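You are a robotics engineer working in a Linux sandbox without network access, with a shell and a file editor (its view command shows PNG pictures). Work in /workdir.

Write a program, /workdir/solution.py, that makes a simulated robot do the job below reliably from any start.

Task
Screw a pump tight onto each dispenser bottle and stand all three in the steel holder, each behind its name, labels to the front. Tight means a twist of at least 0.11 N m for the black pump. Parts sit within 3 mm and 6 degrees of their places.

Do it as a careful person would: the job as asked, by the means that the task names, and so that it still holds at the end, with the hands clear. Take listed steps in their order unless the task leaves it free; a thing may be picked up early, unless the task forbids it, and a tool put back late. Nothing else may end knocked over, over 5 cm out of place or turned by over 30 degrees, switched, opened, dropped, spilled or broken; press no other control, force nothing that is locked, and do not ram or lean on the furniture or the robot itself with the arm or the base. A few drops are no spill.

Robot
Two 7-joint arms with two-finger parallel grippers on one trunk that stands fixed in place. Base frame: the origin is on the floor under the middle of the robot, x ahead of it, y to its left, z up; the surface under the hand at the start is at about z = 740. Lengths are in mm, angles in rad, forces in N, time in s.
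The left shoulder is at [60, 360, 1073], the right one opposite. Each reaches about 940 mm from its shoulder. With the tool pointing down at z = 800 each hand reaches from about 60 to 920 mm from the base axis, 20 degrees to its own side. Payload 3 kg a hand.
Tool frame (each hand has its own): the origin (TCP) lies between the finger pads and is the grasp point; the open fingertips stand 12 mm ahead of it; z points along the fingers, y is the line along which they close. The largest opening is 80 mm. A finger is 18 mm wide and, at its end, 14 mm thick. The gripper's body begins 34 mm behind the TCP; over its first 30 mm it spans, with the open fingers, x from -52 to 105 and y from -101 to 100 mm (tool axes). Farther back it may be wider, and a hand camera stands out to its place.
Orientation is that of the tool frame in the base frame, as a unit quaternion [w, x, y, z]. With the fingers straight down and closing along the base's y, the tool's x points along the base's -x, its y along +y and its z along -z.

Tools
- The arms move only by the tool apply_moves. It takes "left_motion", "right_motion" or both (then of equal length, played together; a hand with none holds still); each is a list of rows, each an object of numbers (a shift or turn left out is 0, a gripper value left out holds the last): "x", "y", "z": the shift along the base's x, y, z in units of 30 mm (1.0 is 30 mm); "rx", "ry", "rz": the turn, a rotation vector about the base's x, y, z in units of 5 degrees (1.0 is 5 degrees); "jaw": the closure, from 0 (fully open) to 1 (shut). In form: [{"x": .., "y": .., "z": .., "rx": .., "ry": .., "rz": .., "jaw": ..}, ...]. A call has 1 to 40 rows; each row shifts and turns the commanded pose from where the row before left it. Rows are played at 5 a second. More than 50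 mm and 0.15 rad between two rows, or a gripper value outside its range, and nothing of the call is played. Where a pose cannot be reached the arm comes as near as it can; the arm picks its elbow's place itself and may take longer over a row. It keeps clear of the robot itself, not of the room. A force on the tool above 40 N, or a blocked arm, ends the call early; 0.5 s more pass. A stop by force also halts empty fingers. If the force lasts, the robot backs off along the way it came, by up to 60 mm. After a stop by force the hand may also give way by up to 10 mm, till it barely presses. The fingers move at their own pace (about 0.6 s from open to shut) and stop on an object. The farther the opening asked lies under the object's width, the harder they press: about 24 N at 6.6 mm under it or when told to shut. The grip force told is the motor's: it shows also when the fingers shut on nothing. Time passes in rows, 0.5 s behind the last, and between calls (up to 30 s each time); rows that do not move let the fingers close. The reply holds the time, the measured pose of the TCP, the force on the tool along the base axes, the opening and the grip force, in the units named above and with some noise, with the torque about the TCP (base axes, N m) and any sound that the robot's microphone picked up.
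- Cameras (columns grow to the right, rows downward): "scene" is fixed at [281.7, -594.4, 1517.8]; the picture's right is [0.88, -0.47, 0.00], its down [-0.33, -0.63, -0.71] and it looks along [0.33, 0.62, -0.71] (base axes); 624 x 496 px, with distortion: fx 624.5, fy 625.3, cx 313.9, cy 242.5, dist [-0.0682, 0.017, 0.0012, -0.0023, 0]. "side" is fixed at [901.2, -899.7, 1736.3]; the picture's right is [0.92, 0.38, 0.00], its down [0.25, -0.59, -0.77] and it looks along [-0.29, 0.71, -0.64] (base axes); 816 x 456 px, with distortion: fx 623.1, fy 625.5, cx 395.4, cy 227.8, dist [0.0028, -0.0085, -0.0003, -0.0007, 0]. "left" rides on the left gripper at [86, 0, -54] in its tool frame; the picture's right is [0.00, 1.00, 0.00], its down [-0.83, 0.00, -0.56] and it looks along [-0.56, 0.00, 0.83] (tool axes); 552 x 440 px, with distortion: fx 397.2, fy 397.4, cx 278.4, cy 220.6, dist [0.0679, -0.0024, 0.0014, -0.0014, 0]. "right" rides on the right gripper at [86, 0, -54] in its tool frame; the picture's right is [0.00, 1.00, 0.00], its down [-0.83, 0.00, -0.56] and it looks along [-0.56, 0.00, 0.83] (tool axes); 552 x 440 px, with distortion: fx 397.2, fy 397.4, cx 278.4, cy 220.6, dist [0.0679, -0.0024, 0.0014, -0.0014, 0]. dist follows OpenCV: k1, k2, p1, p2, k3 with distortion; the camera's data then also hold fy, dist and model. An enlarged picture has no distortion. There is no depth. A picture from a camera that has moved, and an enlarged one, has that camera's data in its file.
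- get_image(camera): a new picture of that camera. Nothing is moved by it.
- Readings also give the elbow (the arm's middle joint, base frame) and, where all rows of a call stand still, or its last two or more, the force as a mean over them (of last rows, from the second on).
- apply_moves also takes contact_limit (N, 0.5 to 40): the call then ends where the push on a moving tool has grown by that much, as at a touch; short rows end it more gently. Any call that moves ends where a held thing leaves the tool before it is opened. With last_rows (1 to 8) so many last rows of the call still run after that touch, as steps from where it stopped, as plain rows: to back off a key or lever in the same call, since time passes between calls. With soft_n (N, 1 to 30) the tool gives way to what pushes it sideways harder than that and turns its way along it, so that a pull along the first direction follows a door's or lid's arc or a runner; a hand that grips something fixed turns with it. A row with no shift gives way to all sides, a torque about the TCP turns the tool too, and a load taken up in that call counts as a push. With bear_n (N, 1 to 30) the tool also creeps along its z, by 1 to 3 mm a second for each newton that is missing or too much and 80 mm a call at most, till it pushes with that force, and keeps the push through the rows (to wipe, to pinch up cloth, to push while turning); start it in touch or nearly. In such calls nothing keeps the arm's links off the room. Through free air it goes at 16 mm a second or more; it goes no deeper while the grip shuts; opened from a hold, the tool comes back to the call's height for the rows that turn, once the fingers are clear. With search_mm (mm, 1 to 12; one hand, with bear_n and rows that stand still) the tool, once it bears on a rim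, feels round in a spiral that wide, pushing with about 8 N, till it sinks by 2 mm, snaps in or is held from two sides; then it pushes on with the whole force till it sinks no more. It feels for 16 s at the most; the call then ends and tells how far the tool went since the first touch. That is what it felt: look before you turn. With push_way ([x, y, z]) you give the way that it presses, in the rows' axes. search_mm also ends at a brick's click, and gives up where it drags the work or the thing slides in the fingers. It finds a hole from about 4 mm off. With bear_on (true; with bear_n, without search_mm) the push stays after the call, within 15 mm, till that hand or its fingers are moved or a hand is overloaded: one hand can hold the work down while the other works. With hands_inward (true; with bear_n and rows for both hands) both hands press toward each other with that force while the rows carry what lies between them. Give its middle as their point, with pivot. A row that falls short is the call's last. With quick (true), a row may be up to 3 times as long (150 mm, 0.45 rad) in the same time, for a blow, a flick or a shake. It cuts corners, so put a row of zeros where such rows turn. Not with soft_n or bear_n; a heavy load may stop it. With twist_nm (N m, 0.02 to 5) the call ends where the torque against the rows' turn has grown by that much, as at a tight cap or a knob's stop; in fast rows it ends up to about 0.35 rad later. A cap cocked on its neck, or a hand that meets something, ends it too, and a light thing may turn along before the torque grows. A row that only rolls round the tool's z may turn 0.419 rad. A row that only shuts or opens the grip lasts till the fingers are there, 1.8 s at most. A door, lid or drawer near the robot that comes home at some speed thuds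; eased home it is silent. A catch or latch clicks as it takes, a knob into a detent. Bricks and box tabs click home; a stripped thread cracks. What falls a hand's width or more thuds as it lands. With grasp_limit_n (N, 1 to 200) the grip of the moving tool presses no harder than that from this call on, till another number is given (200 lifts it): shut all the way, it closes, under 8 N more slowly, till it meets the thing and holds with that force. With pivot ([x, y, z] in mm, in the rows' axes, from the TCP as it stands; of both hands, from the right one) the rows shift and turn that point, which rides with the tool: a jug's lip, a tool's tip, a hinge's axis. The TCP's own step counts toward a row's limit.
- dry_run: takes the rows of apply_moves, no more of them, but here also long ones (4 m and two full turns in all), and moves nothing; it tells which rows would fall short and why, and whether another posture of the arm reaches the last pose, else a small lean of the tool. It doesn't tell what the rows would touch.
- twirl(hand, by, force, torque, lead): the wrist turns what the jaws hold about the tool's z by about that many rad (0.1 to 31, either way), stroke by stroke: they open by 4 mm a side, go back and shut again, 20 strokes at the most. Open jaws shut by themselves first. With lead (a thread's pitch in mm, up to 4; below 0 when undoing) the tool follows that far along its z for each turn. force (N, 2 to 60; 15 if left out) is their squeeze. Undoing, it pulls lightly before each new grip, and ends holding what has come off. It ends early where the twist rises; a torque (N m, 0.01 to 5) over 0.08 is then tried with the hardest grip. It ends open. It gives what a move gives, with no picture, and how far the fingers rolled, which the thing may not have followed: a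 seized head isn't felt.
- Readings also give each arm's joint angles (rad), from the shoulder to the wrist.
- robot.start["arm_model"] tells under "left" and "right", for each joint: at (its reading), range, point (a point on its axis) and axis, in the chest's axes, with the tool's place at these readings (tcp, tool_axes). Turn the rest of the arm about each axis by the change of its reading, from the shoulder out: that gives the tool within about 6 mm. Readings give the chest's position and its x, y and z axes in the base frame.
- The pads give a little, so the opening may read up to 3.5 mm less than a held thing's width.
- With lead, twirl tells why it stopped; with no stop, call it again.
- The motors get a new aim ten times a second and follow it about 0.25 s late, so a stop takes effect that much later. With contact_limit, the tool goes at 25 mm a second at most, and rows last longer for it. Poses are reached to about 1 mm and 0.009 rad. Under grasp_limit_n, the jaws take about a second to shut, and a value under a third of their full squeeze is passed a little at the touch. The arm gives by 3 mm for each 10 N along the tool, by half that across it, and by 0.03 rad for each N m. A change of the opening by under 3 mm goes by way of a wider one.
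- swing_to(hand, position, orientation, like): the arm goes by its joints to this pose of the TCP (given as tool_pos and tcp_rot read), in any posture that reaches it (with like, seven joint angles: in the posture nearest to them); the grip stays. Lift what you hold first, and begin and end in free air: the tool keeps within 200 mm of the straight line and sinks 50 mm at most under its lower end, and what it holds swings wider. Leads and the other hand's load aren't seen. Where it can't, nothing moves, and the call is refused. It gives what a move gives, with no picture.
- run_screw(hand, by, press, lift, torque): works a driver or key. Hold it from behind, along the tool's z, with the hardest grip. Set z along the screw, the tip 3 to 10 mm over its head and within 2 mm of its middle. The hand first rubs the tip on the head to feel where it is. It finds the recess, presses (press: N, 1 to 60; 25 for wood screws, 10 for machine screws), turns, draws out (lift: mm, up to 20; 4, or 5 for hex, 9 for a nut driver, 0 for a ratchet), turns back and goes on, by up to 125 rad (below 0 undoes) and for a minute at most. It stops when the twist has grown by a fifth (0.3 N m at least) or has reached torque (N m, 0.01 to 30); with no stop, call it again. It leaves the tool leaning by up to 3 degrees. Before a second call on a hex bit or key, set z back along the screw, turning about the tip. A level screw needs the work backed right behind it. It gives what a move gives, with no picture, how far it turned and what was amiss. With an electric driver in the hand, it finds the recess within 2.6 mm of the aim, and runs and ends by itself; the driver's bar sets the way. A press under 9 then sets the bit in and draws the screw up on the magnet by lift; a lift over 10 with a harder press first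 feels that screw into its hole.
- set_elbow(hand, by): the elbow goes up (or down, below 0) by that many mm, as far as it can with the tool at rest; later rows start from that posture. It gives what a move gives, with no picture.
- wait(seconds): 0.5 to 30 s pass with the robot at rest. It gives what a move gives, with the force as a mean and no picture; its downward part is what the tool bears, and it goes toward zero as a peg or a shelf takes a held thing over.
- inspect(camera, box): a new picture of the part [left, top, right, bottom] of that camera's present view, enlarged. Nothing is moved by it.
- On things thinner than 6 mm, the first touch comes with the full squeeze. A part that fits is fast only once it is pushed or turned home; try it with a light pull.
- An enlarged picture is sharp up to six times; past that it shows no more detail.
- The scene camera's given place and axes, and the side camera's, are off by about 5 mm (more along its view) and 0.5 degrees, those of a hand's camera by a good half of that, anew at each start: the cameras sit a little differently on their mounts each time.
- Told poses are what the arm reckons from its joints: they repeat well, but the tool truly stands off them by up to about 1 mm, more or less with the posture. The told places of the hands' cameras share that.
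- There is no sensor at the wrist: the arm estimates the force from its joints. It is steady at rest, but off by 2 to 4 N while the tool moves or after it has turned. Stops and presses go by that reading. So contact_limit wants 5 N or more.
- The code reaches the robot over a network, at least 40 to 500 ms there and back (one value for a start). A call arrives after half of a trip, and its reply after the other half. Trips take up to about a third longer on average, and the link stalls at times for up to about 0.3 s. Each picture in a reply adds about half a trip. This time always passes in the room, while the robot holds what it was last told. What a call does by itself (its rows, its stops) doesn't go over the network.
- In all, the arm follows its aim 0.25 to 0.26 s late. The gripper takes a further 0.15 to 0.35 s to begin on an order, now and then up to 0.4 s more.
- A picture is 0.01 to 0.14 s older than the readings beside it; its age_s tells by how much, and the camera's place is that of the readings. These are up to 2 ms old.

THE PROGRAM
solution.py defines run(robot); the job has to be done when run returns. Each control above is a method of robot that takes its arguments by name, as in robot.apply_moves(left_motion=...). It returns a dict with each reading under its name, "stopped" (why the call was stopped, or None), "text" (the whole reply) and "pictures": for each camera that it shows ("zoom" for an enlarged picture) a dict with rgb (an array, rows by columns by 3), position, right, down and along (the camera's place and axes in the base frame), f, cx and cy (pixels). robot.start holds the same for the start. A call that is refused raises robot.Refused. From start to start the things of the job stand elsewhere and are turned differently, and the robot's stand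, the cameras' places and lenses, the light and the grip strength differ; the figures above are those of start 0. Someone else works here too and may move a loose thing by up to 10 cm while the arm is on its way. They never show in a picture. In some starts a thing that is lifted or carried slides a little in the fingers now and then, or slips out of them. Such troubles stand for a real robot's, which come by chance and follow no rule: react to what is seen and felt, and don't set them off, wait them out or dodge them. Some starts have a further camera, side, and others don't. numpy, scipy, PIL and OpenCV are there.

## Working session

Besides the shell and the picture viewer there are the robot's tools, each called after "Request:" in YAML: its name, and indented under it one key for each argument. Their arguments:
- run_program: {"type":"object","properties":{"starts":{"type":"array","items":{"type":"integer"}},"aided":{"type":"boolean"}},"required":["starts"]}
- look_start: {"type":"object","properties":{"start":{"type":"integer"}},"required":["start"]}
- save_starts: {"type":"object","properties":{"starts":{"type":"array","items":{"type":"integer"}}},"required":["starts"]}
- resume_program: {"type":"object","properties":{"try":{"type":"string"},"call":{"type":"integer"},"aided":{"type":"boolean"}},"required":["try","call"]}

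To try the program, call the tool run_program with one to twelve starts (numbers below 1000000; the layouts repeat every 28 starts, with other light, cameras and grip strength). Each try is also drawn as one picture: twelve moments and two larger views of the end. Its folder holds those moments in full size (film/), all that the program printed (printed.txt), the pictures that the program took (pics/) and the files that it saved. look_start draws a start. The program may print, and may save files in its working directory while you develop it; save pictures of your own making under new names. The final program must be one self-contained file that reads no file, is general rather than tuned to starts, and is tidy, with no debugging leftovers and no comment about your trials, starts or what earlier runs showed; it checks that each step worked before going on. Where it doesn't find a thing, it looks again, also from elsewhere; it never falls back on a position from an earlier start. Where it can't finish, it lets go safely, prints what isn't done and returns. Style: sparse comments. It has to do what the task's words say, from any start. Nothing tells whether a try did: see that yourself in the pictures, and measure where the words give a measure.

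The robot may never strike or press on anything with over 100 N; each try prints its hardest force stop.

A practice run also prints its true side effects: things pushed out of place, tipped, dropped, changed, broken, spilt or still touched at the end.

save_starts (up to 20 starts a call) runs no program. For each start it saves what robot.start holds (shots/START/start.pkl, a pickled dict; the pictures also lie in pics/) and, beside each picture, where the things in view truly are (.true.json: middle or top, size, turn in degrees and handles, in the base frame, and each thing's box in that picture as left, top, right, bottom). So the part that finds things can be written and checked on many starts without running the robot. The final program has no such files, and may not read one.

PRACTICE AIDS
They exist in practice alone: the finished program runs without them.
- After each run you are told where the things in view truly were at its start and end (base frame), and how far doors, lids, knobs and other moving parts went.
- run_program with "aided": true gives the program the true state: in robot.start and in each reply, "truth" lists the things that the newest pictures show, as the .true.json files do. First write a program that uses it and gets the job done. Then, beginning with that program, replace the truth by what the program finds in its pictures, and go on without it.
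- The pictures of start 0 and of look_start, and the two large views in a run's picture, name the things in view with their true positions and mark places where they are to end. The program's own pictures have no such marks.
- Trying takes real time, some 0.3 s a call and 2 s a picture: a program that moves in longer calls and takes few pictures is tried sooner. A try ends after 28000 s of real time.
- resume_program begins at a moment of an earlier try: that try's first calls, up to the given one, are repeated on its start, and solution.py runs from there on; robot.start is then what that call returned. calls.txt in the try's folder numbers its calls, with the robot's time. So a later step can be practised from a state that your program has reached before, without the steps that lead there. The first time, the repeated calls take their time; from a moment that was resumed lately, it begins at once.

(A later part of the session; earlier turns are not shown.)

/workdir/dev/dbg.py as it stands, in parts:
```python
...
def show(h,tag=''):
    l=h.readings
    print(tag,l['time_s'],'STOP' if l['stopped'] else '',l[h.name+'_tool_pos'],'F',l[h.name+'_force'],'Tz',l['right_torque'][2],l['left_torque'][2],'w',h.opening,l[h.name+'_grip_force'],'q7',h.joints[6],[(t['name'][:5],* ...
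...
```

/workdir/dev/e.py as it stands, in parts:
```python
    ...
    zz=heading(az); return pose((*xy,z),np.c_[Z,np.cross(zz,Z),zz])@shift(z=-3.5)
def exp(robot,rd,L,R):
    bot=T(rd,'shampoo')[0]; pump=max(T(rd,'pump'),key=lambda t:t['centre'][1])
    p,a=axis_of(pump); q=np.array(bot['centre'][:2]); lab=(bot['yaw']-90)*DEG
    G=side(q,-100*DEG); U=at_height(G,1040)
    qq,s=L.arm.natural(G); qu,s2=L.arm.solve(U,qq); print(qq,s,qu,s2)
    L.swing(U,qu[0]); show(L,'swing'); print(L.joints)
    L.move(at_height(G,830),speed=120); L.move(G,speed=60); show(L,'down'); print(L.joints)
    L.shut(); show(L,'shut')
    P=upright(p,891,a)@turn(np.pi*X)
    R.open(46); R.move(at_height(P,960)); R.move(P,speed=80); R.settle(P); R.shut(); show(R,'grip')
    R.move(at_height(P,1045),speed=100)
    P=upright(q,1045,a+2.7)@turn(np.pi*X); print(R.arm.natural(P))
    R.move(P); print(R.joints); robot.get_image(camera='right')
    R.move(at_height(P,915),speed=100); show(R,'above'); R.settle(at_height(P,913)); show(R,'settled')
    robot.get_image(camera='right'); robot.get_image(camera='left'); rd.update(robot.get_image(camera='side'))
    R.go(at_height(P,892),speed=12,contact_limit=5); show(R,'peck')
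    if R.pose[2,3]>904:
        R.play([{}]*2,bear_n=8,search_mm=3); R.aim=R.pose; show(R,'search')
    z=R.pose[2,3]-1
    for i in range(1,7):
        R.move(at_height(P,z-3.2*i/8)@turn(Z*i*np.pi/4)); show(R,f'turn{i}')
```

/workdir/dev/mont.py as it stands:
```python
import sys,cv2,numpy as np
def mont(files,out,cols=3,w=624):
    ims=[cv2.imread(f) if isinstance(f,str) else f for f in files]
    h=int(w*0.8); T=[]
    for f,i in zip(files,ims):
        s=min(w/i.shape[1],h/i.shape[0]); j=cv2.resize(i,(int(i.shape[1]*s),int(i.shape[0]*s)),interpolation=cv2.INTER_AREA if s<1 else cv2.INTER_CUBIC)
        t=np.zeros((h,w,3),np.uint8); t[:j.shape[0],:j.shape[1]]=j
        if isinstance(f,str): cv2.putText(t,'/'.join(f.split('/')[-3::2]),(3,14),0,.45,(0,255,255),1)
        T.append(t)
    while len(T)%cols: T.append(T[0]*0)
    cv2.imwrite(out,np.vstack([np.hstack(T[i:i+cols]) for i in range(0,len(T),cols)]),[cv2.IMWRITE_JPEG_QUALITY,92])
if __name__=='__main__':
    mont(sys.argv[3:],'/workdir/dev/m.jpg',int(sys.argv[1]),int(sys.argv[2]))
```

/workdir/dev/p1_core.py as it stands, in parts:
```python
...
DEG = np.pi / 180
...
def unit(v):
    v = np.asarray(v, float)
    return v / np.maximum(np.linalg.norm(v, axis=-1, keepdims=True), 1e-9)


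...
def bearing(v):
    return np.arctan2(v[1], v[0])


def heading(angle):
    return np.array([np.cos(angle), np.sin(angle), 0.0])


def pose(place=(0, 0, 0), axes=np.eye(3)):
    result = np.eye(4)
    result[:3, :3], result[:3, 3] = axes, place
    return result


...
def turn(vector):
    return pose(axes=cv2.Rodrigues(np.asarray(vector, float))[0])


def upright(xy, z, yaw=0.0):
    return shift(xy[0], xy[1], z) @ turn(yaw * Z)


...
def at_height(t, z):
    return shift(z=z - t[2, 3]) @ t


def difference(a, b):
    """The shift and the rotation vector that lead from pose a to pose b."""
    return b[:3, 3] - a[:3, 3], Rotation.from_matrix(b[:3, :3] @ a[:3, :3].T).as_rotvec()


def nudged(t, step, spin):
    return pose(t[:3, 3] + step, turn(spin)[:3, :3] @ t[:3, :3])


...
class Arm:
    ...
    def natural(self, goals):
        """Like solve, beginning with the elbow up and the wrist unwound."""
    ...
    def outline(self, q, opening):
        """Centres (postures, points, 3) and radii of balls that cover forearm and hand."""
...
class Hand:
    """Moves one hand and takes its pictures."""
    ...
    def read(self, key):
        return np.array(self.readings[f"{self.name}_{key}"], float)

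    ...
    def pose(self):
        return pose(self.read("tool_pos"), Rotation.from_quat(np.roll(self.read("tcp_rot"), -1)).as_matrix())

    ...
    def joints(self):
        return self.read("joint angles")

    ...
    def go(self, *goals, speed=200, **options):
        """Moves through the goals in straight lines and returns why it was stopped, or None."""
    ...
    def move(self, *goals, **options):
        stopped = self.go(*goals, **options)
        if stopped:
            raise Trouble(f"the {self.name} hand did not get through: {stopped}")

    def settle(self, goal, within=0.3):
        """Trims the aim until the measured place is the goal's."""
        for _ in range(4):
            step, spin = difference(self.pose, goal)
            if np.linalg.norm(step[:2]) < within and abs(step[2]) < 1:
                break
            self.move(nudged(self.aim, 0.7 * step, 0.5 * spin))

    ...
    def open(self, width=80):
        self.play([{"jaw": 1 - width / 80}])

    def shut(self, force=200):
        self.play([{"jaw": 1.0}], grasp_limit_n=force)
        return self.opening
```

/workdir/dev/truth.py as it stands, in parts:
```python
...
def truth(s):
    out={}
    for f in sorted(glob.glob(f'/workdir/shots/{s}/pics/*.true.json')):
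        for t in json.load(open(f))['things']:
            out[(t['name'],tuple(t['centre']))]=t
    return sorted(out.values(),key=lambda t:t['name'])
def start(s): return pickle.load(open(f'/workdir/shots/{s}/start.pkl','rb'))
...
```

View /workdir/dev/m.jpg

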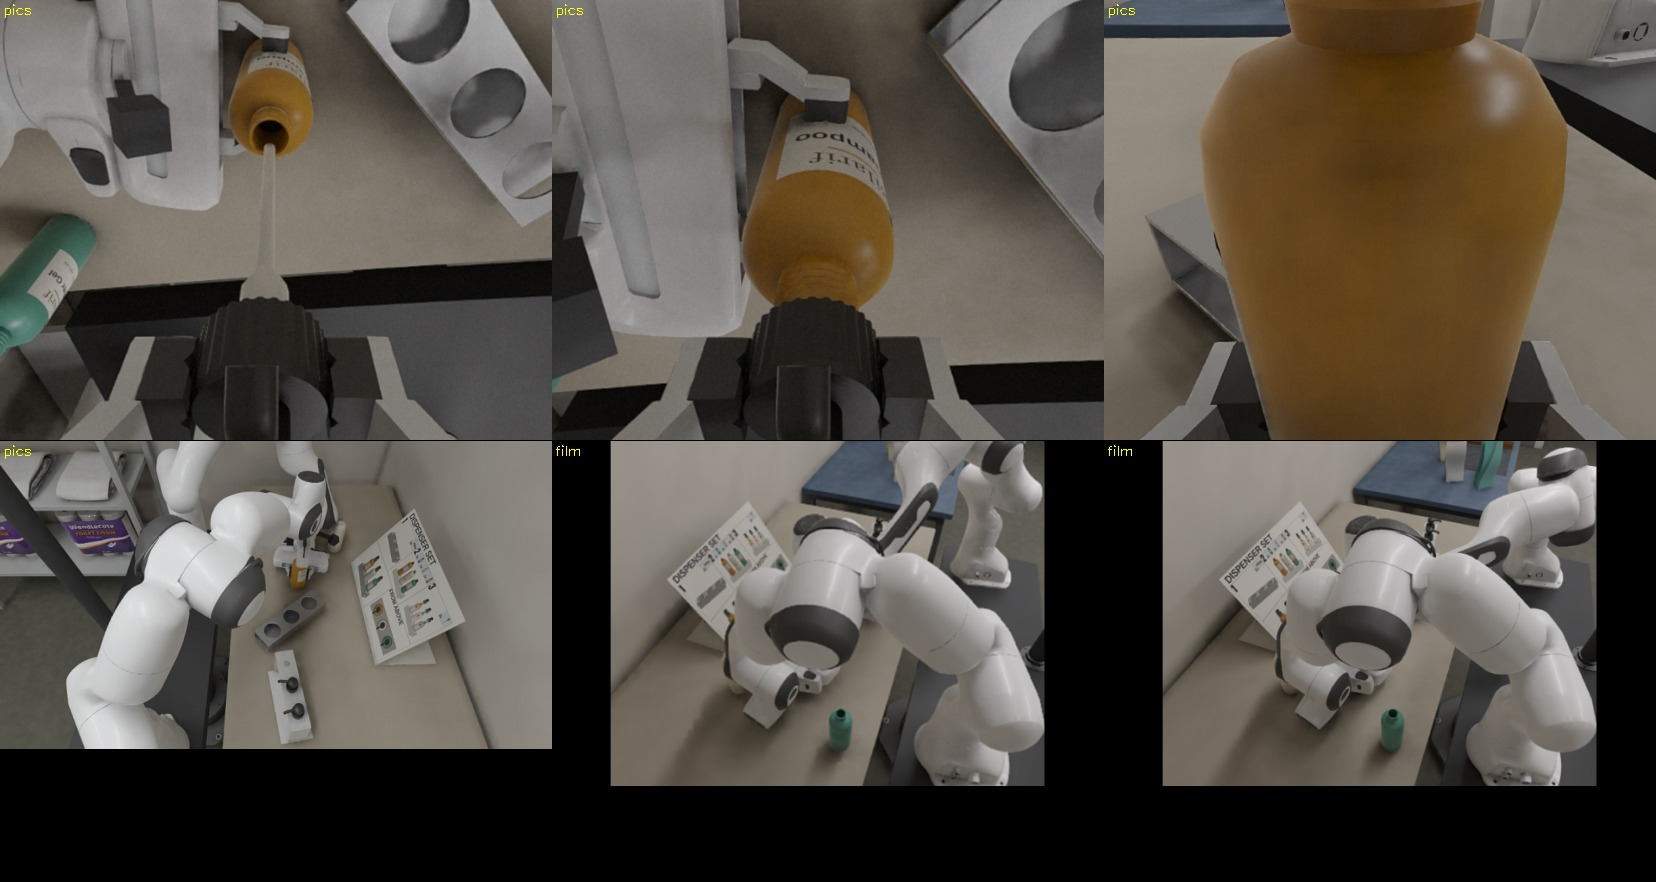

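```bash
cd /workdir; python3 - <<'E'
s=open('dev/e.py').read()
s=s.replace("def exp(robot,rd,L,R):","""def exp(robot,rd,L,R):
    op=R.play
    def play(*a,**k):
        r=op(*a,**k); print('   Lq',L.joints,rd['left_elbow'],'Rq',R.joints,rd['right_elbow']); return r
    R.play=play""")
s=s.replace("robot.get_image(camera='right'); robot.get_image(camera='left'); rd.update(robot.get_image(camera='side'))","").replace("; robot.get_image(camera='right')","")
s=s.replace("    z=R.pose[2,3]-1\n","    R.play([{}]*8,bear_n=8); R.aim=R.pose; show(R,'bear'); z=R.pose[2,3]; P=R.pose\n").replace("range(1,7)","range(1,5)")
open('dev/e.py','w').write(s)
E
cat dev/p1_core.py dev/dbg.py dev/e.py > solution.py
```

```text
(no output)
```

Request:
run_program:
  starts: [10]
  aided: true

```text
start 10: the program ran to its end; ended at 6 s after 3 calls; force stops 0; side effects: pd bottle1 is still touched; picture: runs/013_start10/film.png
truly, at the start (base frame, mm): steel bottle holder middle [421.0, 33.0, 762.0], turned -140.0 degrees; shampoo dispenser bottle middle [456.0, 198.0, 816.0], turned 52.0 degrees; conditioner dispenser bottle middle [607.0, 384.0, 816.0], turned -155.0 degrees; shower gel dispenser bottle middle [302.0, 431.0, 816.0], turned -18.0 degrees; black pump middle [384.0, -175.0, 834.0], turned -70.0 degrees; black pump middle [394.0, -235.0, 834.0], turned -95.0 degrees; black pump middle [406.0, -302.0, 834.0], turned -75.0 degrees; white draining rack middle [405.0, -236.0, 807.0], turned -80.0 degrees; leaflet middle [769.0, 90.0, 873.0], turned -89.0 degrees
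truly, at the end (base frame, mm): steel bottle holder middle [421.0, 33.0, 762.0], turned -140.0 degrees; shampoo dispenser bottle middle [456.0, 198.0, 816.0], turned 52.0 degrees; conditioner dispenser bottle middle [611.0, 383.0, 816.0], turned -155.0 degrees; shower gel dispenser bottle middle [302.0, 431.0, 816.0], turned -18.0 degrees; black pump middle [384.0, -175.0, 834.0], turned -70.0 degrees; black pump middle [394.0, -235.0, 834.0], turned -95.0 degrees; black pump middle [406.0, -302.0, 834.0], turned -75.0 degrees; leaflet middle [769.0, 90.0, 873.0], turned -89.0 degrees; white draining rack middle [405.0, -236.0, 807.0], turned -80.0 degrees
```

```bash
cd /workdir; cat runs/013_start10/log.txt | cut -c1-250; tail -1 runs/013_start10/calls.txt
```

```text
[[-0.34  0.76  0.22  2.24  1.19  1.49  0.2 ]] [0.71] [[-0.42  0.07  0.28  2.47  1.3   1.73  0.58]] [0.56]
swing 2.5  [456.7, 200.9, 1039.9] F [-4.5, -0.2, -3.7] Tz -0.16 0.27 w 80.0 0.0 q7 0.586 [('shamp', 456, 198, 816, 52, 0)] []
[-0.36  0.07  0.22  2.48  1.31  1.73  0.59]
Traceback (most recent call last):
  File "solution.py", line 295, in run
    exp(robot,rd,Hand(robot,'left',rd),Hand(robot,'right',rd))
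    ~~~^^^^^^^^^^^^^^^^^^^^^^^^^^^^^^^^^^^^^^^^^^^^^^^^^^^^^^^
  File "solution.py", line 312, in exp
    L.move(at_height(G,830),speed=120); L.move(G,speed=60); show(L,'down'); print(L.joints)
                                        ~~~~~~^^^^^^^^^^^^
  File "solution.py", line 255, in move
    raise Trouble(f"the {self.name} hand did not get through: {stopped}")
<run_path>.Trouble: the left hand did not get through: stopped in row 3 (left hand): the arm was blocked (forearm on something outside); the commanded pose is now the measured one
3 6.3 s apply_moves
```

```bash
cd /workdir; python3 - <<'E'
import pickle
d=pickle.load(open('/workdir/shots/10/start.pkl','rb'))
exec(open('/workdir/dev/p1_core.py').read())
np.set_printoptions(precision=1,suppress=True,linewidth=200)
L=Hand(None,'left',d)
c,r=L.arm.outline(np.array([-0.34,  0.76,  0.22,  2.24,  1.2,   1.49,  0.2 ]),52)
c=c[0][:15]; r=r[:15]
def sd(c,xy,rad,top): return np.hypot(np.maximum(np.hypot(*(c[:,:2]-xy).T)-rad,0),np.maximum(c[:,2]-top,0))
print(np.c_[c,r,np.minimum(sd(c,(613,383),26,862),sd(c,(613,383),13,892))-r])
E
sed -i 's/side(q,-100\*DEG)/side(q,-89*DEG)/' dev/e.py; cat dev/p1_core.py dev/dbg.py dev/e.py > solution.py
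```

```text
[[ 326.5  435.2 1246.4   80.   370.6]
 [ 423.   440.4 1167.1   62.   269.8]
 [ 435.4  432.1 1098.8   58.   210.5]
 [ 484.7  418.3 1048.    52.   144.8]
 [ 529.1  405.3  996.2   45.    82.7]
 [ 547.6  397.6  949.3   45.    33.7]
 [ 551.7  392.5  899.5   56.    -6.4]
 [ 474.4  405.9  883.8   58.    58.6]
 [ 482.8  404.2  840.7   54.    51.9]
 [ 478.   326.6  798.    45.    75.3]
 [ 484.   361.1  797.7   45.    59.8]
 [ 491.3  402.5  797.5   47.    50.3]
 [ 496.9  435.   797.3   47.    54.2]
 [ 411.   338.3  798.2   28.   152.8]
 [ 545.   314.9  797.7   28.    42.2]]
```

Request:
run_program:
  starts: [10]
  aided: true

```text
start 10: the program ran to its end; ended at 36 s after 18 calls; force stops 0; side effects: pd bottle0 is still touched; pd pump0 is still touched; picture: runs/014_start10/film.png
truly, at the start (base frame, mm): steel bottle holder middle [421.0, 33.0, 762.0], turned -140.0 degrees; shampoo dispenser bottle middle [456.0, 198.0, 816.0], turned 52.0 degrees; conditioner dispenser bottle middle [607.0, 384.0, 816.0], turned -155.0 degrees; shower gel dispenser bottle middle [302.0, 431.0, 816.0], turned -18.0 degrees; black pump middle [384.0, -175.0, 834.0], turned -70.0 degrees; black pump middle [394.0, -235.0, 834.0], turned -95.0 degrees; black pump middle [406.0, -302.0, 834.0], turned -75.0 degrees; white draining rack middle [405.0, -236.0, 807.0], turned -80.0 degrees; leaflet middle [769.0, 90.0, 873.0], turned -89.0 degrees
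truly, at the end (base frame, mm): steel bottle holder middle [421.0, 33.0, 762.0], turned -140.0 degrees; shampoo dispenser bottle middle [456.0, 198.0, 816.0], turned 52.0 degrees; conditioner dispenser bottle middle [607.0, 384.0, 816.0], turned -155.0 degrees; shower gel dispenser bottle middle [302.0, 431.0, 816.0], turned -18.0 degrees; black pump middle [445.0, 199.0, 841.0], turned -95.0 degrees; black pump middle [394.0, -235.0, 834.0], turned -95.0 degrees; black pump middle [406.0, -302.0, 834.0], turned -75.0 degrees; leaflet middle [769.0, 90.0, 873.0], turned -89.0 degrees; white draining rack middle [405.0, -236.0, 807.0], turned -80.0 degrees
```

```bash
cd /workdir; cat runs/014_start10/log.txt | cut -c1-210; tail -1 runs/014_start10/calls.txt
```

```text
[[-0.36  0.72  0.22  2.35  1.38  1.45  0.11]] [0.69] [[-0.43 -0.04  0.29  2.61  1.48  1.65  0.57]] [0.43]
swing 2.8  [456.3, 201.4, 1039.7] F [-4.5, -1.4, -2.4] Tz -0.15 0.28 w 80.0 0.0 q7 0.572 [('shamp', 456, 198, 816, 52, 0)] []
[-0.41 -0.04  0.27  2.6   1.47  1.64  0.57]
down 6.3  [456.0, 201.1, 799.5] F [-2.0, -0.6, -0.6] Tz -0.21 0.04 w 80.0 0.2 q7 0.11 [('shamp', 456, 198, 816, 52, 0)] []
[-0.35  0.72  0.21  2.35  1.39  1.45  0.11]
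shut 8.2  [456.0, 201.2, 799.4] F [-2.6, -0.2, -1.6] Tz -0.19 0.06 w 51.2 42.4 q7 0.11 [('shamp', 456, 198, 816, 52, 0)] []
   Lq [-0.35  0.71  0.21  2.35  1.39  1.45  0.11] [318.0, 435.9, 1259.2] Rq [ 0.13 -0.04  0.09  2.11  0.    1.07  0.22] [129.0, -343.0, 1392.1]
   Lq [-0.35  0.71  0.21  2.35  1.39  1.45  0.11] [318.0, 435.9, 1259.2] Rq [ 0.31 -0.33  0.22  2.73  0.11  0.73  0.08] [29.9, -351.0, 1398.1]
   Lq [-0.35  0.71  0.21  2.35  1.39  1.45  0.11] [318.0, 435.9, 1259.2] Rq [ 0.29 -0.13  0.24  2.77  0.07  0.49  0.12] [91.0, -329.9, 1396.9]
   Lq [-0.35  0.71  0.21  2.35  1.39  1.45  0.11] [318.0, 435.9, 1259.2] Rq [ 0.29 -0.13  0.24  2.78  0.07  0.49  0.12] [91.0, -329.9, 1396.9]
grip 14.8  [394.1, -171.1, 890.5] F [-3.3, -0.4, -0.5] Tz -0.11 0.07 w 30.2 42.0 q7 0.115 [('black', 384, -175, 835, -70, 0)] []
   Lq [-0.35  0.71  0.21  2.35  1.39  1.45  0.11] [318.0, 435.9, 1259.2] Rq [ 0.31 -0.48  0.2   2.62  0.11  1.    0.07] [-17.0, -368.0, 1390.0]
(array([[ 0.95,  0.44,  0.  ,  1.52, -0.  ,  1.18, -2.1 ]]), array([0.42]))
   Lq [-0.35  0.71  0.21  2.35  1.39  1.45  0.11] [318.0, 435.9, 1259.2] Rq [ 0.63  0.47  0.4   1.53 -0.19  1.19 -1.98] [211.0, -210.0, 1320.8]
[ 0.63  0.47  0.4   1.53 -0.19  1.19 -1.98]
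   Lq [-0.35  0.71  0.21  2.35  1.39  1.45  0.11] [318.0, 435.9, 1259.2] Rq [ 0.64  0.61  0.37  1.65 -0.27  0.93 -1.93] [238.0, -189.9, 1286.8]
above 23.4  [454.9, 197.6, 914.3] F [-4.1, -3.6, 2.8] Tz -0.17 -0.01 w 30.2 41.9 q7 -1.934 [('shamp', 456, 198, 816, 52, 0), ('black', 466, 196, 858, 84, 0)] []
   Lq [-0.35  0.71  0.21  2.35  1.39  1.45  0.11] [318.0, 435.9, 1259.2] Rq [ 0.64  0.62  0.37  1.65 -0.27  0.93 -1.93] [239.1, -188.9, 1286.0]
settled 24.1  [455.8, 197.8, 913.1] F [-3.7, -2.6, 2.4] Tz -0.22 -0.03 w 30.2 41.8 q7 -1.934 [('shamp', 456, 198, 816, 52, 0), ('black', 467, 196, 857, 84, 0)] []
   Lq [-0.35  0.72  0.21  2.35  1.39  1.45  0.11] [318.1, 436.2, 1258.0] Rq [ 0.64  0.64  0.37  1.65 -0.28  0.9  -1.93] [242.1, -185.9, 1281.0]
peck 26.6 STOP [455.3, 198.0, 898.4] F [1.0, -0.1, 2.2] Tz 0.17 0.04 w 30.2 41.9 q7 -1.929 [('shamp', 455, 198, 816, 52, 0), ('black', 466, 197, 843, 84, 0)] ["stopped in row 10 (right hand): the force on the t
   Lq [-0.35  0.72  0.21  2.35  1.39  1.45  0.11] [318.1, 436.2, 1258.0] Rq [ 0.64  0.64  0.37  1.65 -0.28  0.9  -1.93] [242.1, -185.9, 1281.0]
bear 28.8  [455.2, 198.2, 898.4] F [1.2, 1.5, 7.6] Tz 0.09 0.06 w 30.2 42.1 q7 -1.927 [('shamp', 455, 198, 816, 52, 0), ('black', 466, 197, 843, 84, 0)] []
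   Lq [-0.35  0.72  0.21  2.35  1.39  1.45  0.11] [318.1, 436.2, 1258.0] Rq [ 0.75  0.62  0.24  1.65 -0.18  0.89 -1.21] [229.0, -175.9, 1284.2]
turn1 30.6  [455.4, 198.3, 898.0] F [-2.0, -2.2, 6.7] Tz 0.06 0.18 w 30.2 42.6 q7 -1.206 [('shamp', 455, 198, 816, 52, 0), ('black', 463, 189, 842, 40, 0)] []
   Lq [-0.35  0.72  0.21  2.35  1.39  1.45  0.11] [318.1, 436.2, 1258.0] Rq [ 0.86  0.61  0.11  1.66 -0.08  0.88 -0.47] [215.0, -166.1, 1284.9]
turn2 32.4  [455.3, 198.3, 897.7] F [-1.5, -0.7, 4.7] Tz 0.17 -0.02 w 30.2 42.2 q7 -0.475 [('shamp', 456, 198, 816, 52, 0), ('black', 454, 187, 842, -6, 0)] []
   Lq [-0.35  0.72  0.21  2.35  1.39  1.45  0.11] [318.1, 436.2, 1258.0] Rq [ 1.    0.61 -0.05  1.66  0.04  0.87  0.24] [197.8, -154.0, 1286.0]
turn3 34.1  [455.4, 198.4, 897.3] F [1.2, -3.1, 9.4] Tz 0.15 -0.06 w 30.2 42.1 q7 0.236 [('shamp', 456, 198, 816, 52, 0), ('black', 447, 191, 841, -50, 0)] []
   Lq [-0.35  0.72  0.21  2.35  1.39  1.45  0.11] [318.1, 436.2, 1258.0] Rq [ 1.11  0.61 -0.18  1.66  0.13  0.87  0.97] [183.0, -144.2, 1285.0]
turn4 35.9  [455.5, 198.2, 897.0] F [1.1, 1.8, 6.2] Tz 0.11 -0.14 w 30.2 42.2 q7 0.969 [('shamp', 456, 198, 816, 52, 0), ('black', 445, 199, 841, -95, 0)] []
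18 35.9 s apply_moves
```

```bash
cd /workdir; cp dev/e.py dev/e_hold.py; cat > dev/e.py <<'E'
def exp(robot,rd,L,R):
    P=R.pose; z=897.5; tot=180
    for k in range(3):
        R.open(46); back=P@turn(-Z*np.pi)
        R.move(at_height(P,z+55),at_height(P@turn(-Z*np.pi/2),z+55),at_height(back,z+55)); R.aim=R.pose
        R.move(at_height(back,z),speed=80); R.settle(at_height(back,z)); R.shut(); show(R,'shut')
        steps=[90,180] if k<2 else [60,120]+list(range(130,240,5))
        for a in steps:
            s=R.go(at_height(back,z-3.0*min(a,180)/360)@turn(Z*a*DEG)); show(R,f'turn{tot+a}')
            if s: return
        tot+=180; z-=1.5
E
cat dev/p1_core.py dev/dbg.py dev/e.py > solution.py
```

```text
(no output)
```

Request:
resume_program:
  try: "runs/014_start10"
  call: 18
  aided: true

```text
start 10: the program ran to its end; ended at 103 s after 47 calls; force stops 0; side effects: pd bottle0 is still touched; pd pump0 is still touched; picture: runs/015_start10/film.png
truly, at the start (base frame, mm): steel bottle holder middle [421.0, 33.0, 762.0], turned -140.0 degrees; shampoo dispenser bottle middle [456.0, 198.0, 816.0], turned 52.0 degrees; conditioner dispenser bottle middle [607.0, 384.0, 816.0], turned -155.0 degrees; shower gel dispenser bottle middle [302.0, 431.0, 816.0], turned -18.0 degrees; black pump middle [384.0, -175.0, 834.0], turned -70.0 degrees; black pump middle [394.0, -235.0, 834.0], turned -95.0 degrees; black pump middle [406.0, -302.0, 834.0], turned -75.0 degrees; white draining rack middle [405.0, -236.0, 807.0], turned -80.0 degrees; leaflet middle [769.0, 90.0, 873.0], turned -89.0 degrees
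truly, at the end (base frame, mm): steel bottle holder middle [421.0, 33.0, 762.0], turned -140.0 degrees; shampoo dispenser bottle middle [455.0, 198.0, 816.0], turned 50.0 degrees; conditioner dispenser bottle middle [607.0, 384.0, 816.0], turned -155.0 degrees; shower gel dispenser bottle middle [302.0, 431.0, 816.0], turned -18.0 degrees; black pump middle [466.0, 197.0, 837.0], turned 82.0 degrees; black pump middle [394.0, -235.0, 834.0], turned -95.0 degrees; black pump middle [406.0, -302.0, 834.0], turned -75.0 degrees; leaflet middle [769.0, 90.0, 873.0], turned -89.0 degrees; white draining rack middle [405.0, -236.0, 807.0], turned -80.0 degrees
```

```bash
cd /workdir; cat runs/015_start10/log.txt | cut -c1-250
```

```text
shut 48.4  [455.3, 198.3, 896.9] F [0.4, -1.4, -0.4] Tz 0.14 0.03 w 30.2 41.9 q7 -1.95 [('shamp', 455, 198, 816, 51, 0), ('black', 445, 199, 841, -96, 0)] []
turn270 51.2  [455.3, 198.5, 896.3] F [0.7, -4.9, -1.9] Tz 0.19 -0.03 w 30.2 41.9 q7 -0.499 [('shamp', 455, 198, 816, 51, 0), ('black', 456, 209, 840, 174, 0)] []
turn360 54.0  [455.1, 199.0, 895.3] F [4.2, 2.3, -2.3] Tz 0.04 0.03 w 30.2 42.0 q7 0.955 [('shamp', 455, 199, 816, 51, 0), ('black', 466, 198, 840, 84, 0)] []
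shut 64.4  [455.4, 198.1, 895.9] F [-0.3, -2.2, -0.6] Tz 0.1 0.11 w 30.2 41.8 q7 -1.983 [('shamp', 455, 198, 816, 51, 0), ('black', 466, 197, 840, 84, 0)] []
turn450 67.2  [455.2, 197.5, 895.0] F [0.6, -0.2, 0.0] Tz 0.2 0.03 w 30.2 41.7 q7 -0.531 [('shamp', 455, 198, 816, 51, 0), ('black', 454, 187, 839, -6, 0)] []
turn540 70.0  [455.1, 197.6, 894.4] F [4.4, 0.2, 2.5] Tz 0.1 0.1 w 30.2 41.9 q7 0.92 [('shamp', 455, 198, 816, 51, 0), ('black', 445, 199, 838, -96, 0)] []
shut 81.2  [455.6, 198.1, 894.4] F [0.4, -0.3, 0.2] Tz 0.11 0.06 w 30.2 41.8 q7 -2.004 [('shamp', 455, 198, 816, 51, 0), ('black', 445, 199, 838, -97, 0)] []
turn600 83.4  [455.6, 197.7, 893.5] F [1.8, 1.0, -0.8] Tz 0.19 -0.01 w 30.2 41.3 q7 -1.047 [('shamp', 456, 198, 816, 51, 0), ('black', 451, 208, 838, -157, 0)] []
turn660 85.5  [455.5, 197.9, 893.0] F [1.4, 1.4, 2.5] Tz 0.11 0.06 w 30.2 42.0 q7 -0.084 [('shamp', 456, 198, 816, 51, 0), ('black', 462, 207, 837, 143, 0)] []
turn670 86.5  [455.8, 197.8, 893.0] F [-1.3, 0.3, 3.9] Tz 0.14 0.1 w 30.2 41.9 q7 0.075 [('shamp', 456, 198, 816, 51, 0), ('black', 464, 205, 837, 133, 0)] []
turn675 87.3  [455.5, 198.0, 893.1] F [1.6, 1.6, -0.3] Tz 0.15 0.17 w 30.2 42.0 q7 0.159 [('shamp', 456, 198, 816, 51, 0), ('black', 464, 205, 837, 128, 0)] []
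turn680 88.0  [455.7, 198.2, 893.1] F [-1.6, -0.2, 2.4] Tz 0.19 0.09 w 30.2 41.6 q7 0.239 [('shamp', 456, 198, 816, 51, 0), ('black', 465, 204, 837, 123, 0)] []
turn685 88.8  [455.6, 197.5, 893.1] F [0.6, 2.6, -1.3] Tz 0.19 0.11 w 30.2 41.9 q7 0.316 [('shamp', 456, 198, 816, 51, 0), ('black', 465, 203, 837, 118, 0)] []
turn690 89.6  [455.0, 197.8, 893.0] F [0.7, 2.2, -1.7] Tz 0.17 0.05 w 30.2 41.7 q7 0.386 [('shamp', 456, 198, 816, 51, 0), ('black', 466, 202, 837, 113, 0)] []
turn695 90.4  [455.5, 197.9, 893.0] F [-0.7, 0.7, -0.1] Tz 0.09 -0.01 w 30.2 41.7 q7 0.464 [('shamp', 456, 198, 816, 51, 0), ('black', 466, 201, 837, 108, 0)] []
turn700 91.2  [455.8, 198.0, 893.0] F [0.5, 2.5, -2.9] Tz 0.11 -0.12 w 30.2 41.8 q7 0.545 [('shamp', 456, 198, 816, 51, 0), ('black', 467, 200, 837, 103, 0)] []
turn705 91.9  [455.6, 198.0, 892.9] F [-2.6, 0.7, 0.9] Tz 0.2 -0.08 w 30.2 41.7 q7 0.627 [('shamp', 456, 198, 816, 51, 0), ('black', 467, 199, 837, 98, 0)] []
turn710 92.7  [455.4, 197.9, 892.9] F [1.2, 2.3, -1.5] Tz 0.28 -0.16 w 30.2 41.9 q7 0.705 [('shamp', 456, 198, 816, 51, 0), ('black', 467, 198, 837, 93, 0)] []
turn715 93.5  [455.2, 197.8, 892.8] F [0.7, 2.2, 1.1] Tz 0.26 -0.2 w 30.2 41.8 q7 0.787 [('shamp', 456, 198, 816, 51, 0), ('black', 467, 197, 837, 89, 0)] []
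turn720 94.2  [455.0, 197.9, 892.8] F [0.7, 2.1, -2.2] Tz 0.31 -0.18 w 30.2 42.0 q7 0.867 [('shamp', 455, 198, 816, 51, 0), ('black', 466, 196, 837, 84, 0)] []
turn725 95.0  [455.4, 198.2, 892.9] F [1.7, 3.1, 0.0] Tz 0.96 -0.74 w 30.2 42.6 q7 0.93 [('shamp', 456, 198, 816, 49, 0), ('black', 466, 196, 837, 82, 0)] []
turn730 95.8  [456.0, 197.8, 892.8] F [1.5, 2.5, -1.2] Tz 0.83 -0.55 w 30.4 41.8 q7 1.016 [('shamp', 455, 198, 816, 49, 0), ('black', 466, 196, 837, 82, 0)] []
turn735 96.6  [456.1, 197.4, 892.8] F [4.3, 2.6, -1.9] Tz 0.81 -0.57 w 30.7 42.4 q7 1.094 [('shamp', 455, 198, 816, 49, 0), ('black', 466, 196, 837, 82, 0)] []
turn740 97.3  [455.8, 197.8, 892.8] F [3.2, 4.3, -0.9] Tz 0.69 -0.5 w 30.9 42.0 q7 1.182 [('shamp', 455, 198, 816, 50, 0), ('black', 466, 197, 837, 82, 0)] []
turn745 98.1  [455.9, 197.8, 892.7] F [4.8, 4.1, -1.1] Tz 0.55 -0.36 w 30.7 42.0 q7 1.265 [('shamp', 455, 198, 816, 50, 0), ('black', 466, 196, 837, 82, 0)] []
turn750 98.9  [455.4, 197.9, 892.9] F [5.5, 5.3, -1.5] Tz 0.5 -0.38 w 30.4 42.3 q7 1.344 [('shamp', 455, 198, 816, 50, 0), ('black', 466, 196, 837, 82, 0)] []
turn755 99.7  [455.6, 198.5, 892.8] F [0.3, 4.1, -0.4] Tz 0.96 -0.76 w 30.2 41.8 q7 1.419 [('shamp', 456, 198, 816, 49, 0), ('black', 467, 196, 837, 81, 0)] []
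turn760 100.5  [455.9, 197.8, 892.7] F [1.4, 3.4, -1.2] Tz 0.81 -0.71 w 30.4 42.0 q7 1.499 [('shamp', 455, 198, 816, 49, 0), ('black', 466, 196, 837, 81, 0)] []
turn765 101.3  [455.8, 197.4, 892.8] F [3.3, 5.0, -0.7] Tz 0.78 -0.56 w 30.7 41.6 q7 1.571 [('shamp', 455, 198, 816, 49, 0), ('black', 466, 196, 837, 82, 0)] []
turn770 102.1  [456.1, 197.7, 892.8] F [3.4, 3.2, -0.8] Tz 0.73 -0.49 w 30.9 42.1 q7 1.649 [('shamp', 455, 198, 816, 49, 0), ('black', 466, 197, 837, 82, 0)] []
turn775 102.9  [455.5, 197.9, 892.8] F [0.8, 4.4, -1.2] Tz 0.59 -0.27 w 30.7 42.2 q7 1.733 [('shamp', 455, 198, 816, 49, 0), ('black', 466, 196, 837, 82, 0)] []
```

```bash
cd /workdir; cat > dev/e.py <<'E'
def over(xy,z,yaw,lean=0.): return upright(xy,z,yaw)@turn(np.pi*X)@turn(lean*Y)
def exp(robot,rd,L,R):
    data=[]; truth={}
    def pic(h,tag,box=None):
        r=robot.inspect(camera=h.name,box=box) if box else robot.get_image(camera=h.name)
        rd.update(r); data.append((tag,h.name,list(r['pictures'].values())[0],h.pose,h.opening))
        for t in r['truth']: truth[(t['name'],tuple(t['centre']))]=t
    def travel(h,G):
        q,s=h.arm.natural(G)
        if s[0]<.08: return False
        roll=(q[0,6]-h.joints[6])*h.arm.roll_sign
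        st,sp=difference(h.aim@turn(roll*Z),G)
        h.go(*[nudged(h.aim@turn(roll*k/4*Z),st*k/4,sp*k/4) for k in range(1,5)]); return True
    def tt(n): return [t for t in truth.values() if n in t['name']]
    for h,ys in ((L,(340,220)),(R,(-340,-150))):
        travel(h,over((450,ys[0]),1195,np.pi,24*DEG)); pic(h,'survey')
        travel(h,over((650,ys[1]),1120,np.pi,24*DEG)); pic(h,'survey')
    hol=tt('holder')[0]; c=np.array(hol['centre'][:2])
    for h,o in ((L,R),(R,L)):
        travel(o,over((380,o.side*450),1150,np.pi))
        out=c-h.arm.shoulder[:2]; b=bearing(-out); cc=h.arm.shoulder[:2]+unit(out)*min(np.linalg.norm(out),690)
        for yaw,z in ((0,1060),(1.7,980),(-1.7,980)):
            if travel(h,over(cc,z,b+yaw)): pic(h,'holder')
        if h is L:
            for t in tt('dispenser'):
                a=(t['yaw']-90)*DEG+np.random.uniform(-.6,.6); p=np.array(t['centre'])
                if travel(h,over(p+70*heading(a),965,a)): pic(h,t['name'],[156,110,396,301])
        else:
            for t in tt('pump'):
                p=np.array(t['centre'])
                if travel(h,over(p+(-40*X if t['tilt'] else 0),965,np.pi)): pic(h,'lying' if t['tilt'] else 'pump',None if t['tilt'] else [156,110,396,301])
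    _pickle.dump((data,list(truth.values())),open('data.pkl','wb'))
E
cp dev/e.py dev/e_collect.py; cat dev/p1_core.py dev/dbg.py dev/e.py > solution.py
```

```text
(no output)
```

Request:
run_program:
  starts: [0,2,3,4,7,9,13,17,22,23]
  aided: true

```text
start 0: the program ran to its end; ended at 54 s after 34 calls; force stops 0; side effects: none; picture: runs/016_start0/film.png
truly, at the start (base frame, mm): steel bottle holder middle [665.0, 154.0, 762.0], turned 143.0 degrees; shampoo dispenser bottle middle [471.0, 206.0, 816.0], turned -35.0 degrees; conditioner dispenser bottle middle [644.0, 314.0, 816.0], turned -80.0 degrees; shower gel dispenser bottle middle [457.0, 358.0, 816.0], turned -55.0 degrees; black pump middle [588.0, -18.0, 752.0], turned 61.0 degrees; black pump middle [623.0, -246.0, 834.0], turned -130.0 degrees; black pump middle [594.0, -308.0, 834.0], turned -110.0 degrees; white draining rack middle [632.0, -253.0, 807.0], turned -115.0 degrees
truly, at the end (base frame, mm): steel bottle holder middle [665.0, 154.0, 762.0], turned 143.0 degrees; shampoo dispenser bottle middle [471.0, 206.0, 816.0], turned -35.0 degrees; conditioner dispenser bottle middle [644.0, 314.0, 816.0], turned -80.0 degrees; shower gel dispenser bottle middle [457.0, 358.0, 816.0], turned -55.0 degrees; black pump middle [588.0, -18.0, 752.0], turned 61.0 degrees; black pump middle [623.0, -246.0, 834.0], turned -130.0 degrees; black pump middle [594.0, -308.0, 834.0], turned -110.0 degrees; white draining rack middle [632.0, -253.0, 807.0], turned -115.0 degrees

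start 2: the program ran to its end; ended at 62 s after 32 calls; force stops 0; side effects: none; picture: runs/016_start2/film.png
truly, at the start (base frame, mm): steel bottle holder middle [531.0, 8.0, 762.0], turned 59.0 degrees; shampoo dispenser bottle middle [589.0, 230.0, 816.0], turned -60.0 degrees; conditioner dispenser bottle middle [657.0, 317.0, 816.0], turned 78.0 degrees; shower gel dispenser bottle middle [447.0, 323.0, 816.0], turned 149.0 degrees; black pump middle [464.0, -188.0, 834.0], turned -88.0 degrees; black pump middle [456.0, -247.0, 834.0], turned -113.0 degrees; black pump middle [426.0, -382.0, 756.0], turned 174.0 degrees; white draining rack middle [466.0, -252.0, 807.0], turned -98.0 degrees; leaflet middle [834.0, -51.0, 873.0], turned -99.0 degrees
truly, at the end (base frame, mm): steel bottle holder middle [531.0, 8.0, 762.0], turned 59.0 degrees; shampoo dispenser bottle middle [589.0, 230.0, 816.0], turned -60.0 degrees; conditioner dispenser bottle middle [657.0, 317.0, 816.0], turned 78.0 degrees; shower gel dispenser bottle middle [447.0, 323.0, 816.0], turned 149.0 degrees; black pump middle [464.0, -188.0, 834.0], turned -88.0 degrees; black pump middle [456.0, -247.0, 834.0], turned -113.0 degrees; black pump middle [426.0, -382.0, 756.0], turned 174.0 degrees; white draining rack middle [466.0, -252.0, 807.0], turned -98.0 degrees

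start 3: the program ran to its end; ended at 71 s after 34 calls; force stops 0; side effects: none; picture: runs/016_start3/film.png
truly, at the start (base frame, mm): steel bottle holder middle [543.0, 137.0, 762.0], turned 135.0 degrees; shampoo dispenser bottle middle [651.0, 300.0, 816.0], turned -14.0 degrees; conditioner dispenser bottle middle [719.0, 458.0, 816.0], turned -61.0 degrees; shower gel dispenser bottle middle [460.0, 417.0, 816.0], turned -96.0 degrees; black pump middle [543.0, -58.0, 834.0], turned -90.0 degrees; black pump middle [532.0, -117.0, 834.0], turned -115.0 degrees; black pump middle [532.0, -288.0, 752.0], turned -87.0 degrees; white draining rack middle [542.0, -122.0, 807.0], turned -100.0 degrees; leaflet middle [892.0, 168.0, 873.0], turned -93.0 degrees
truly, at the end (base frame, mm): steel bottle holder middle [543.0, 137.0, 762.0], turned 135.0 degrees; shampoo dispenser bottle middle [651.0, 300.0, 816.0], turned -14.0 degrees; conditioner dispenser bottle middle [719.0, 458.0, 816.0], turned -61.0 degrees; shower gel dispenser bottle middle [460.0, 417.0, 816.0], turned -96.0 degrees; black pump middle [543.0, -58.0, 834.0], turned -90.0 degrees; black pump middle [532.0, -117.0, 834.0], turned -115.0 degrees; black pump middle [532.0, -288.0, 752.0], turned -87.0 degrees; white draining rack middle [542.0, -122.0, 807.0], turned -100.0 degrees

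start 4: the program ran to its end; ended at 76 s after 34 calls; force stops 0; side effects: none; picture: runs/016_start4/film.png
truly, at the start (base frame, mm): steel bottle holder middle [625.0, 95.0, 762.0], turned 68.0 degrees; shampoo dispenser bottle middle [432.0, 233.0, 816.0], turned -31.0 degrees; conditioner dispenser bottle middle [635.0, 416.0, 816.0], turned 119.0 degrees; shower gel dispenser bottle middle [532.0, 392.0, 816.0], turned 156.0 degrees; black pump middle [568.0, -182.0, 834.0], turned -92.0 degrees; black pump middle [556.0, -241.0, 834.0], turned -117.0 degrees; black pump middle [536.0, -379.0, 752.0], turned 69.0 degrees; white draining rack middle [565.0, -246.0, 807.0], turned -102.0 degrees
truly, at the end (base frame, mm): steel bottle holder middle [625.0, 95.0, 762.0], turned 68.0 degrees; shampoo dispenser bottle middle [432.0, 233.0, 816.0], turned -31.0 degrees; conditioner dispenser bottle middle [635.0, 416.0, 816.0], turned 119.0 degrees; shower gel dispenser bottle middle [532.0, 392.0, 816.0], turned 156.0 degrees; black pump middle [568.0, -182.0, 834.0], turned -92.0 degrees; black pump middle [556.0, -241.0, 834.0], turned -117.0 degrees; black pump middle [536.0, -379.0, 752.0], turned 69.0 degrees; white draining rack middle [565.0, -246.0, 807.0], turned -102.0 degrees

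start 7: the program ran to its end; ended at 55 s after 34 calls; force stops 0; side effects: none; picture: runs/016_start7/film.png
truly, at the start (base frame, mm): steel bottle holder middle [464.0, 25.0, 762.0], turned 0.0 degrees; shampoo dispenser bottle middle [492.0, 169.0, 816.0], turned -70.0 degrees; conditioner dispenser bottle middle [616.0, 301.0, 816.0], turned -71.0 degrees; shower gel dispenser bottle middle [388.0, 288.0, 816.0], turned -54.0 degrees; black pump middle [489.0, -206.0, 834.0], turned -89.0 degrees; black pump middle [480.0, -265.0, 834.0], turned -114.0 degrees; black pump middle [484.0, -389.0, 754.0], turned 116.0 degrees; white draining rack middle [490.0, -270.0, 807.0], turned -99.0 degrees; leaflet middle [803.0, 152.0, 873.0], turned -88.0 degrees
truly, at the end (base frame, mm): steel bottle holder middle [464.0, 25.0, 762.0], turned 0.0 degrees; shampoo dispenser bottle middle [492.0, 169.0, 816.0], turned -70.0 degrees; conditioner dispenser bottle middle [616.0, 301.0, 816.0], turned -71.0 degrees; shower gel dispenser bottle middle [388.0, 288.0, 816.0], turned -54.0 degrees; black pump middle [489.0, -206.0, 834.0], turned -89.0 degrees; black pump middle [480.0, -265.0, 834.0], turned -114.0 degrees; black pump middle [484.0, -389.0, 754.0], turned 116.0 degrees; white draining rack middle [490.0, -270.0, 807.0], turned -99.0 degrees

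start 9: the program ran to its end; ended at 62 s after 34 calls; force stops 0; side effects: none; picture: runs/016_start9/film.png
truly, at the start (base frame, mm): steel bottle holder middle [523.0, 68.0, 762.0], turned 42.0 degrees; shampoo dispenser bottle middle [401.0, 253.0, 816.0], turned 91.0 degrees; conditioner dispenser bottle middle [525.0, 242.0, 816.0], turned -84.0 degrees; shower gel dispenser bottle middle [365.0, 375.0, 816.0], turned 105.0 degrees; black pump middle [383.0, -215.0, 834.0], turned -72.0 degrees; black pump middle [391.0, -275.0, 834.0], turned -97.0 degrees; black pump middle [400.0, -432.0, 752.0], turned 85.0 degrees; white draining rack middle [402.0, -277.0, 807.0], turned -82.0 degrees
truly, at the end (base frame, mm): steel bottle holder middle [523.0, 68.0, 762.0], turned 42.0 degrees; shampoo dispenser bottle middle [401.0, 253.0, 816.0], turned 91.0 degrees; conditioner dispenser bottle middle [525.0, 242.0, 816.0], turned -84.0 degrees; shower gel dispenser bottle middle [365.0, 375.0, 816.0], turned 105.0 degrees; black pump middle [383.0, -215.0, 834.0], turned -72.0 degrees; black pump middle [391.0, -275.0, 834.0], turned -97.0 degrees; black pump middle [400.0, -432.0, 752.0], turned 85.0 degrees; white draining rack middle [402.0, -277.0, 807.0], turned -82.0 degrees

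start 13: the program ran to its end; ended at 60 s after 34 calls; force stops 0; side effects: none; picture: runs/016_start13/film.png
truly, at the start (base frame, mm): steel bottle holder middle [562.0, 39.0, 762.0], turned 89.0 degrees; shampoo dispenser bottle middle [460.0, 239.0, 816.0], turned 141.0 degrees; conditioner dispenser bottle middle [678.0, 350.0, 816.0], turned -126.0 degrees; shower gel dispenser bottle middle [427.0, 413.0, 816.0], turned -174.0 degrees; black pump middle [527.0, -205.0, 834.0], turned -68.0 degrees; black pump middle [540.0, -264.0, 834.0], turned -93.0 degrees; black pump middle [578.0, -412.0, 752.0], turned 74.0 degrees; white draining rack middle [551.0, -264.0, 807.0], turned -78.0 degrees; leaflet middle [787.0, 60.0, 873.0], turned -91.0 degrees
truly, at the end (base frame, mm): steel bottle holder middle [562.0, 39.0, 762.0], turned 89.0 degrees; shampoo dispenser bottle middle [460.0, 239.0, 816.0], turned 141.0 degrees; conditioner dispenser bottle middle [678.0, 350.0, 816.0], turned -126.0 degrees; shower gel dispenser bottle middle [427.0, 413.0, 816.0], turned -174.0 degrees; black pump middle [527.0, -205.0, 834.0], turned -68.0 degrees; black pump middle [540.0, -264.0, 834.0], turned -93.0 degrees; black pump middle [578.0, -412.0, 752.0], turned 74.0 degrees; white draining rack middle [551.0, -264.0, 807.0], turned -78.0 degrees

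start 17: the program ran to its end; ended at 54 s after 34 calls; force stops 0; side effects: none; picture: runs/016_start17/film.png
truly, at the start (base frame, mm): steel bottle holder middle [723.0, 10.0, 762.0], turned -12.0 degrees; shampoo dispenser bottle middle [569.0, 182.0, 816.0], turned 75.0 degrees; conditioner dispenser bottle middle [703.0, 340.0, 816.0], turned -155.0 degrees; shower gel dispenser bottle middle [657.0, 235.0, 816.0], turned -47.0 degrees; black pump middle [606.0, -181.0, 834.0], turned -101.0 degrees; black pump middle [585.0, -238.0, 834.0], turned -126.0 degrees; black pump middle [560.0, -302.0, 834.0], turned -106.0 degrees; white draining rack middle [594.0, -244.0, 807.0], turned -111.0 degrees
truly, at the end (base frame, mm): steel bottle holder middle [723.0, 10.0, 762.0], turned -12.0 degrees; shampoo dispenser bottle middle [569.0, 182.0, 816.0], turned 75.0 degrees; conditioner dispenser bottle middle [703.0, 340.0, 816.0], turned -155.0 degrees; shower gel dispenser bottle middle [657.0, 235.0, 816.0], turned -47.0 degrees; black pump middle [606.0, -181.0, 834.0], turned -101.0 degrees; black pump middle [585.0, -238.0, 834.0], turned -126.0 degrees; black pump middle [560.0, -302.0, 834.0], turned -106.0 degrees; white draining rack middle [594.0, -244.0, 807.0], turned -111.0 degrees

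start 22: the program ran to its end; ended at 60 s after 32 calls; force stops 0; side effects: none; picture: runs/016_start22/film.png
truly, at the start (base frame, mm): steel bottle holder middle [693.0, -40.0, 762.0], turned 11.0 degrees; shampoo dispenser bottle middle [690.0, 238.0, 816.0], turned 179.0 degrees; conditioner dispenser bottle middle [789.0, 411.0, 816.0], turned -155.0 degrees; shower gel dispenser bottle middle [495.0, 346.0, 816.0], turned 61.0 degrees; black pump middle [589.0, -178.0, 834.0], turned -55.0 degrees; black pump middle [615.0, -232.0, 834.0], turned -80.0 degrees; black pump middle [697.0, -338.0, 752.0], turned -58.0 degrees; white draining rack middle [625.0, -231.0, 807.0], turned -65.0 degrees
truly, at the end (base frame, mm): steel bottle holder middle [693.0, -40.0, 762.0], turned 11.0 degrees; shampoo dispenser bottle middle [690.0, 238.0, 816.0], turned 179.0 degrees; conditioner dispenser bottle middle [789.0, 411.0, 816.0], turned -155.0 degrees; shower gel dispenser bottle middle [495.0, 346.0, 816.0], turned 61.0 degrees; black pump middle [589.0, -178.0, 834.0], turned -55.0 degrees; black pump middle [615.0, -232.0, 834.0], turned -80.0 degrees; black pump middle [697.0, -338.0, 752.0], turned -58.0 degrees; white draining rack middle [625.0, -231.0, 807.0], turned -65.0 degrees

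start 23: the program ran to its end; ended at 52 s after 34 calls; force stops 0; side effects: none; picture: runs/016_start23/film.png
truly, at the start (base frame, mm): steel bottle holder middle [764.0, 119.0, 762.0], turned 88.0 degrees; shampoo dispenser bottle middle [528.0, 166.0, 816.0], turned 134.0 degrees; conditioner dispenser bottle middle [660.0, 381.0, 816.0], turned -146.0 degrees; shower gel dispenser bottle middle [649.0, 279.0, 816.0], turned -48.0 degrees; black pump middle [676.0, -48.0, 752.0], turned -69.0 degrees; black pump middle [690.0, -283.0, 834.0], turned -85.0 degrees; black pump middle [714.0, -348.0, 834.0], turned -65.0 degrees; white draining rack middle [701.0, -282.0, 807.0], turned -70.0 degrees
truly, at the end (base frame, mm): steel bottle holder middle [764.0, 119.0, 762.0], turned 88.0 degrees; shampoo dispenser bottle middle [528.0, 166.0, 816.0], turned 134.0 degrees; conditioner dispenser bottle middle [660.0, 381.0, 816.0], turned -146.0 degrees; shower gel dispenser bottle middle [649.0, 279.0, 816.0], turned -48.0 degrees; black pump middle [676.0, -48.0, 752.0], turned -69.0 degrees; black pump middle [690.0, -283.0, 834.0], turned -85.0 degrees; black pump middle [714.0, -348.0, 834.0], turned -65.0 degrees; white draining rack middle [701.0, -282.0, 807.0], turned -70.0 degrees
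```

```bash
cd /workdir; cat runs/016*/log.txt; ls runs/016*/data.pkl | wc -l;  python3 dev/mont.py 4 480 $(ls runs/016_start2/pics/*.png | tail -n +5)
```

```text
10
```

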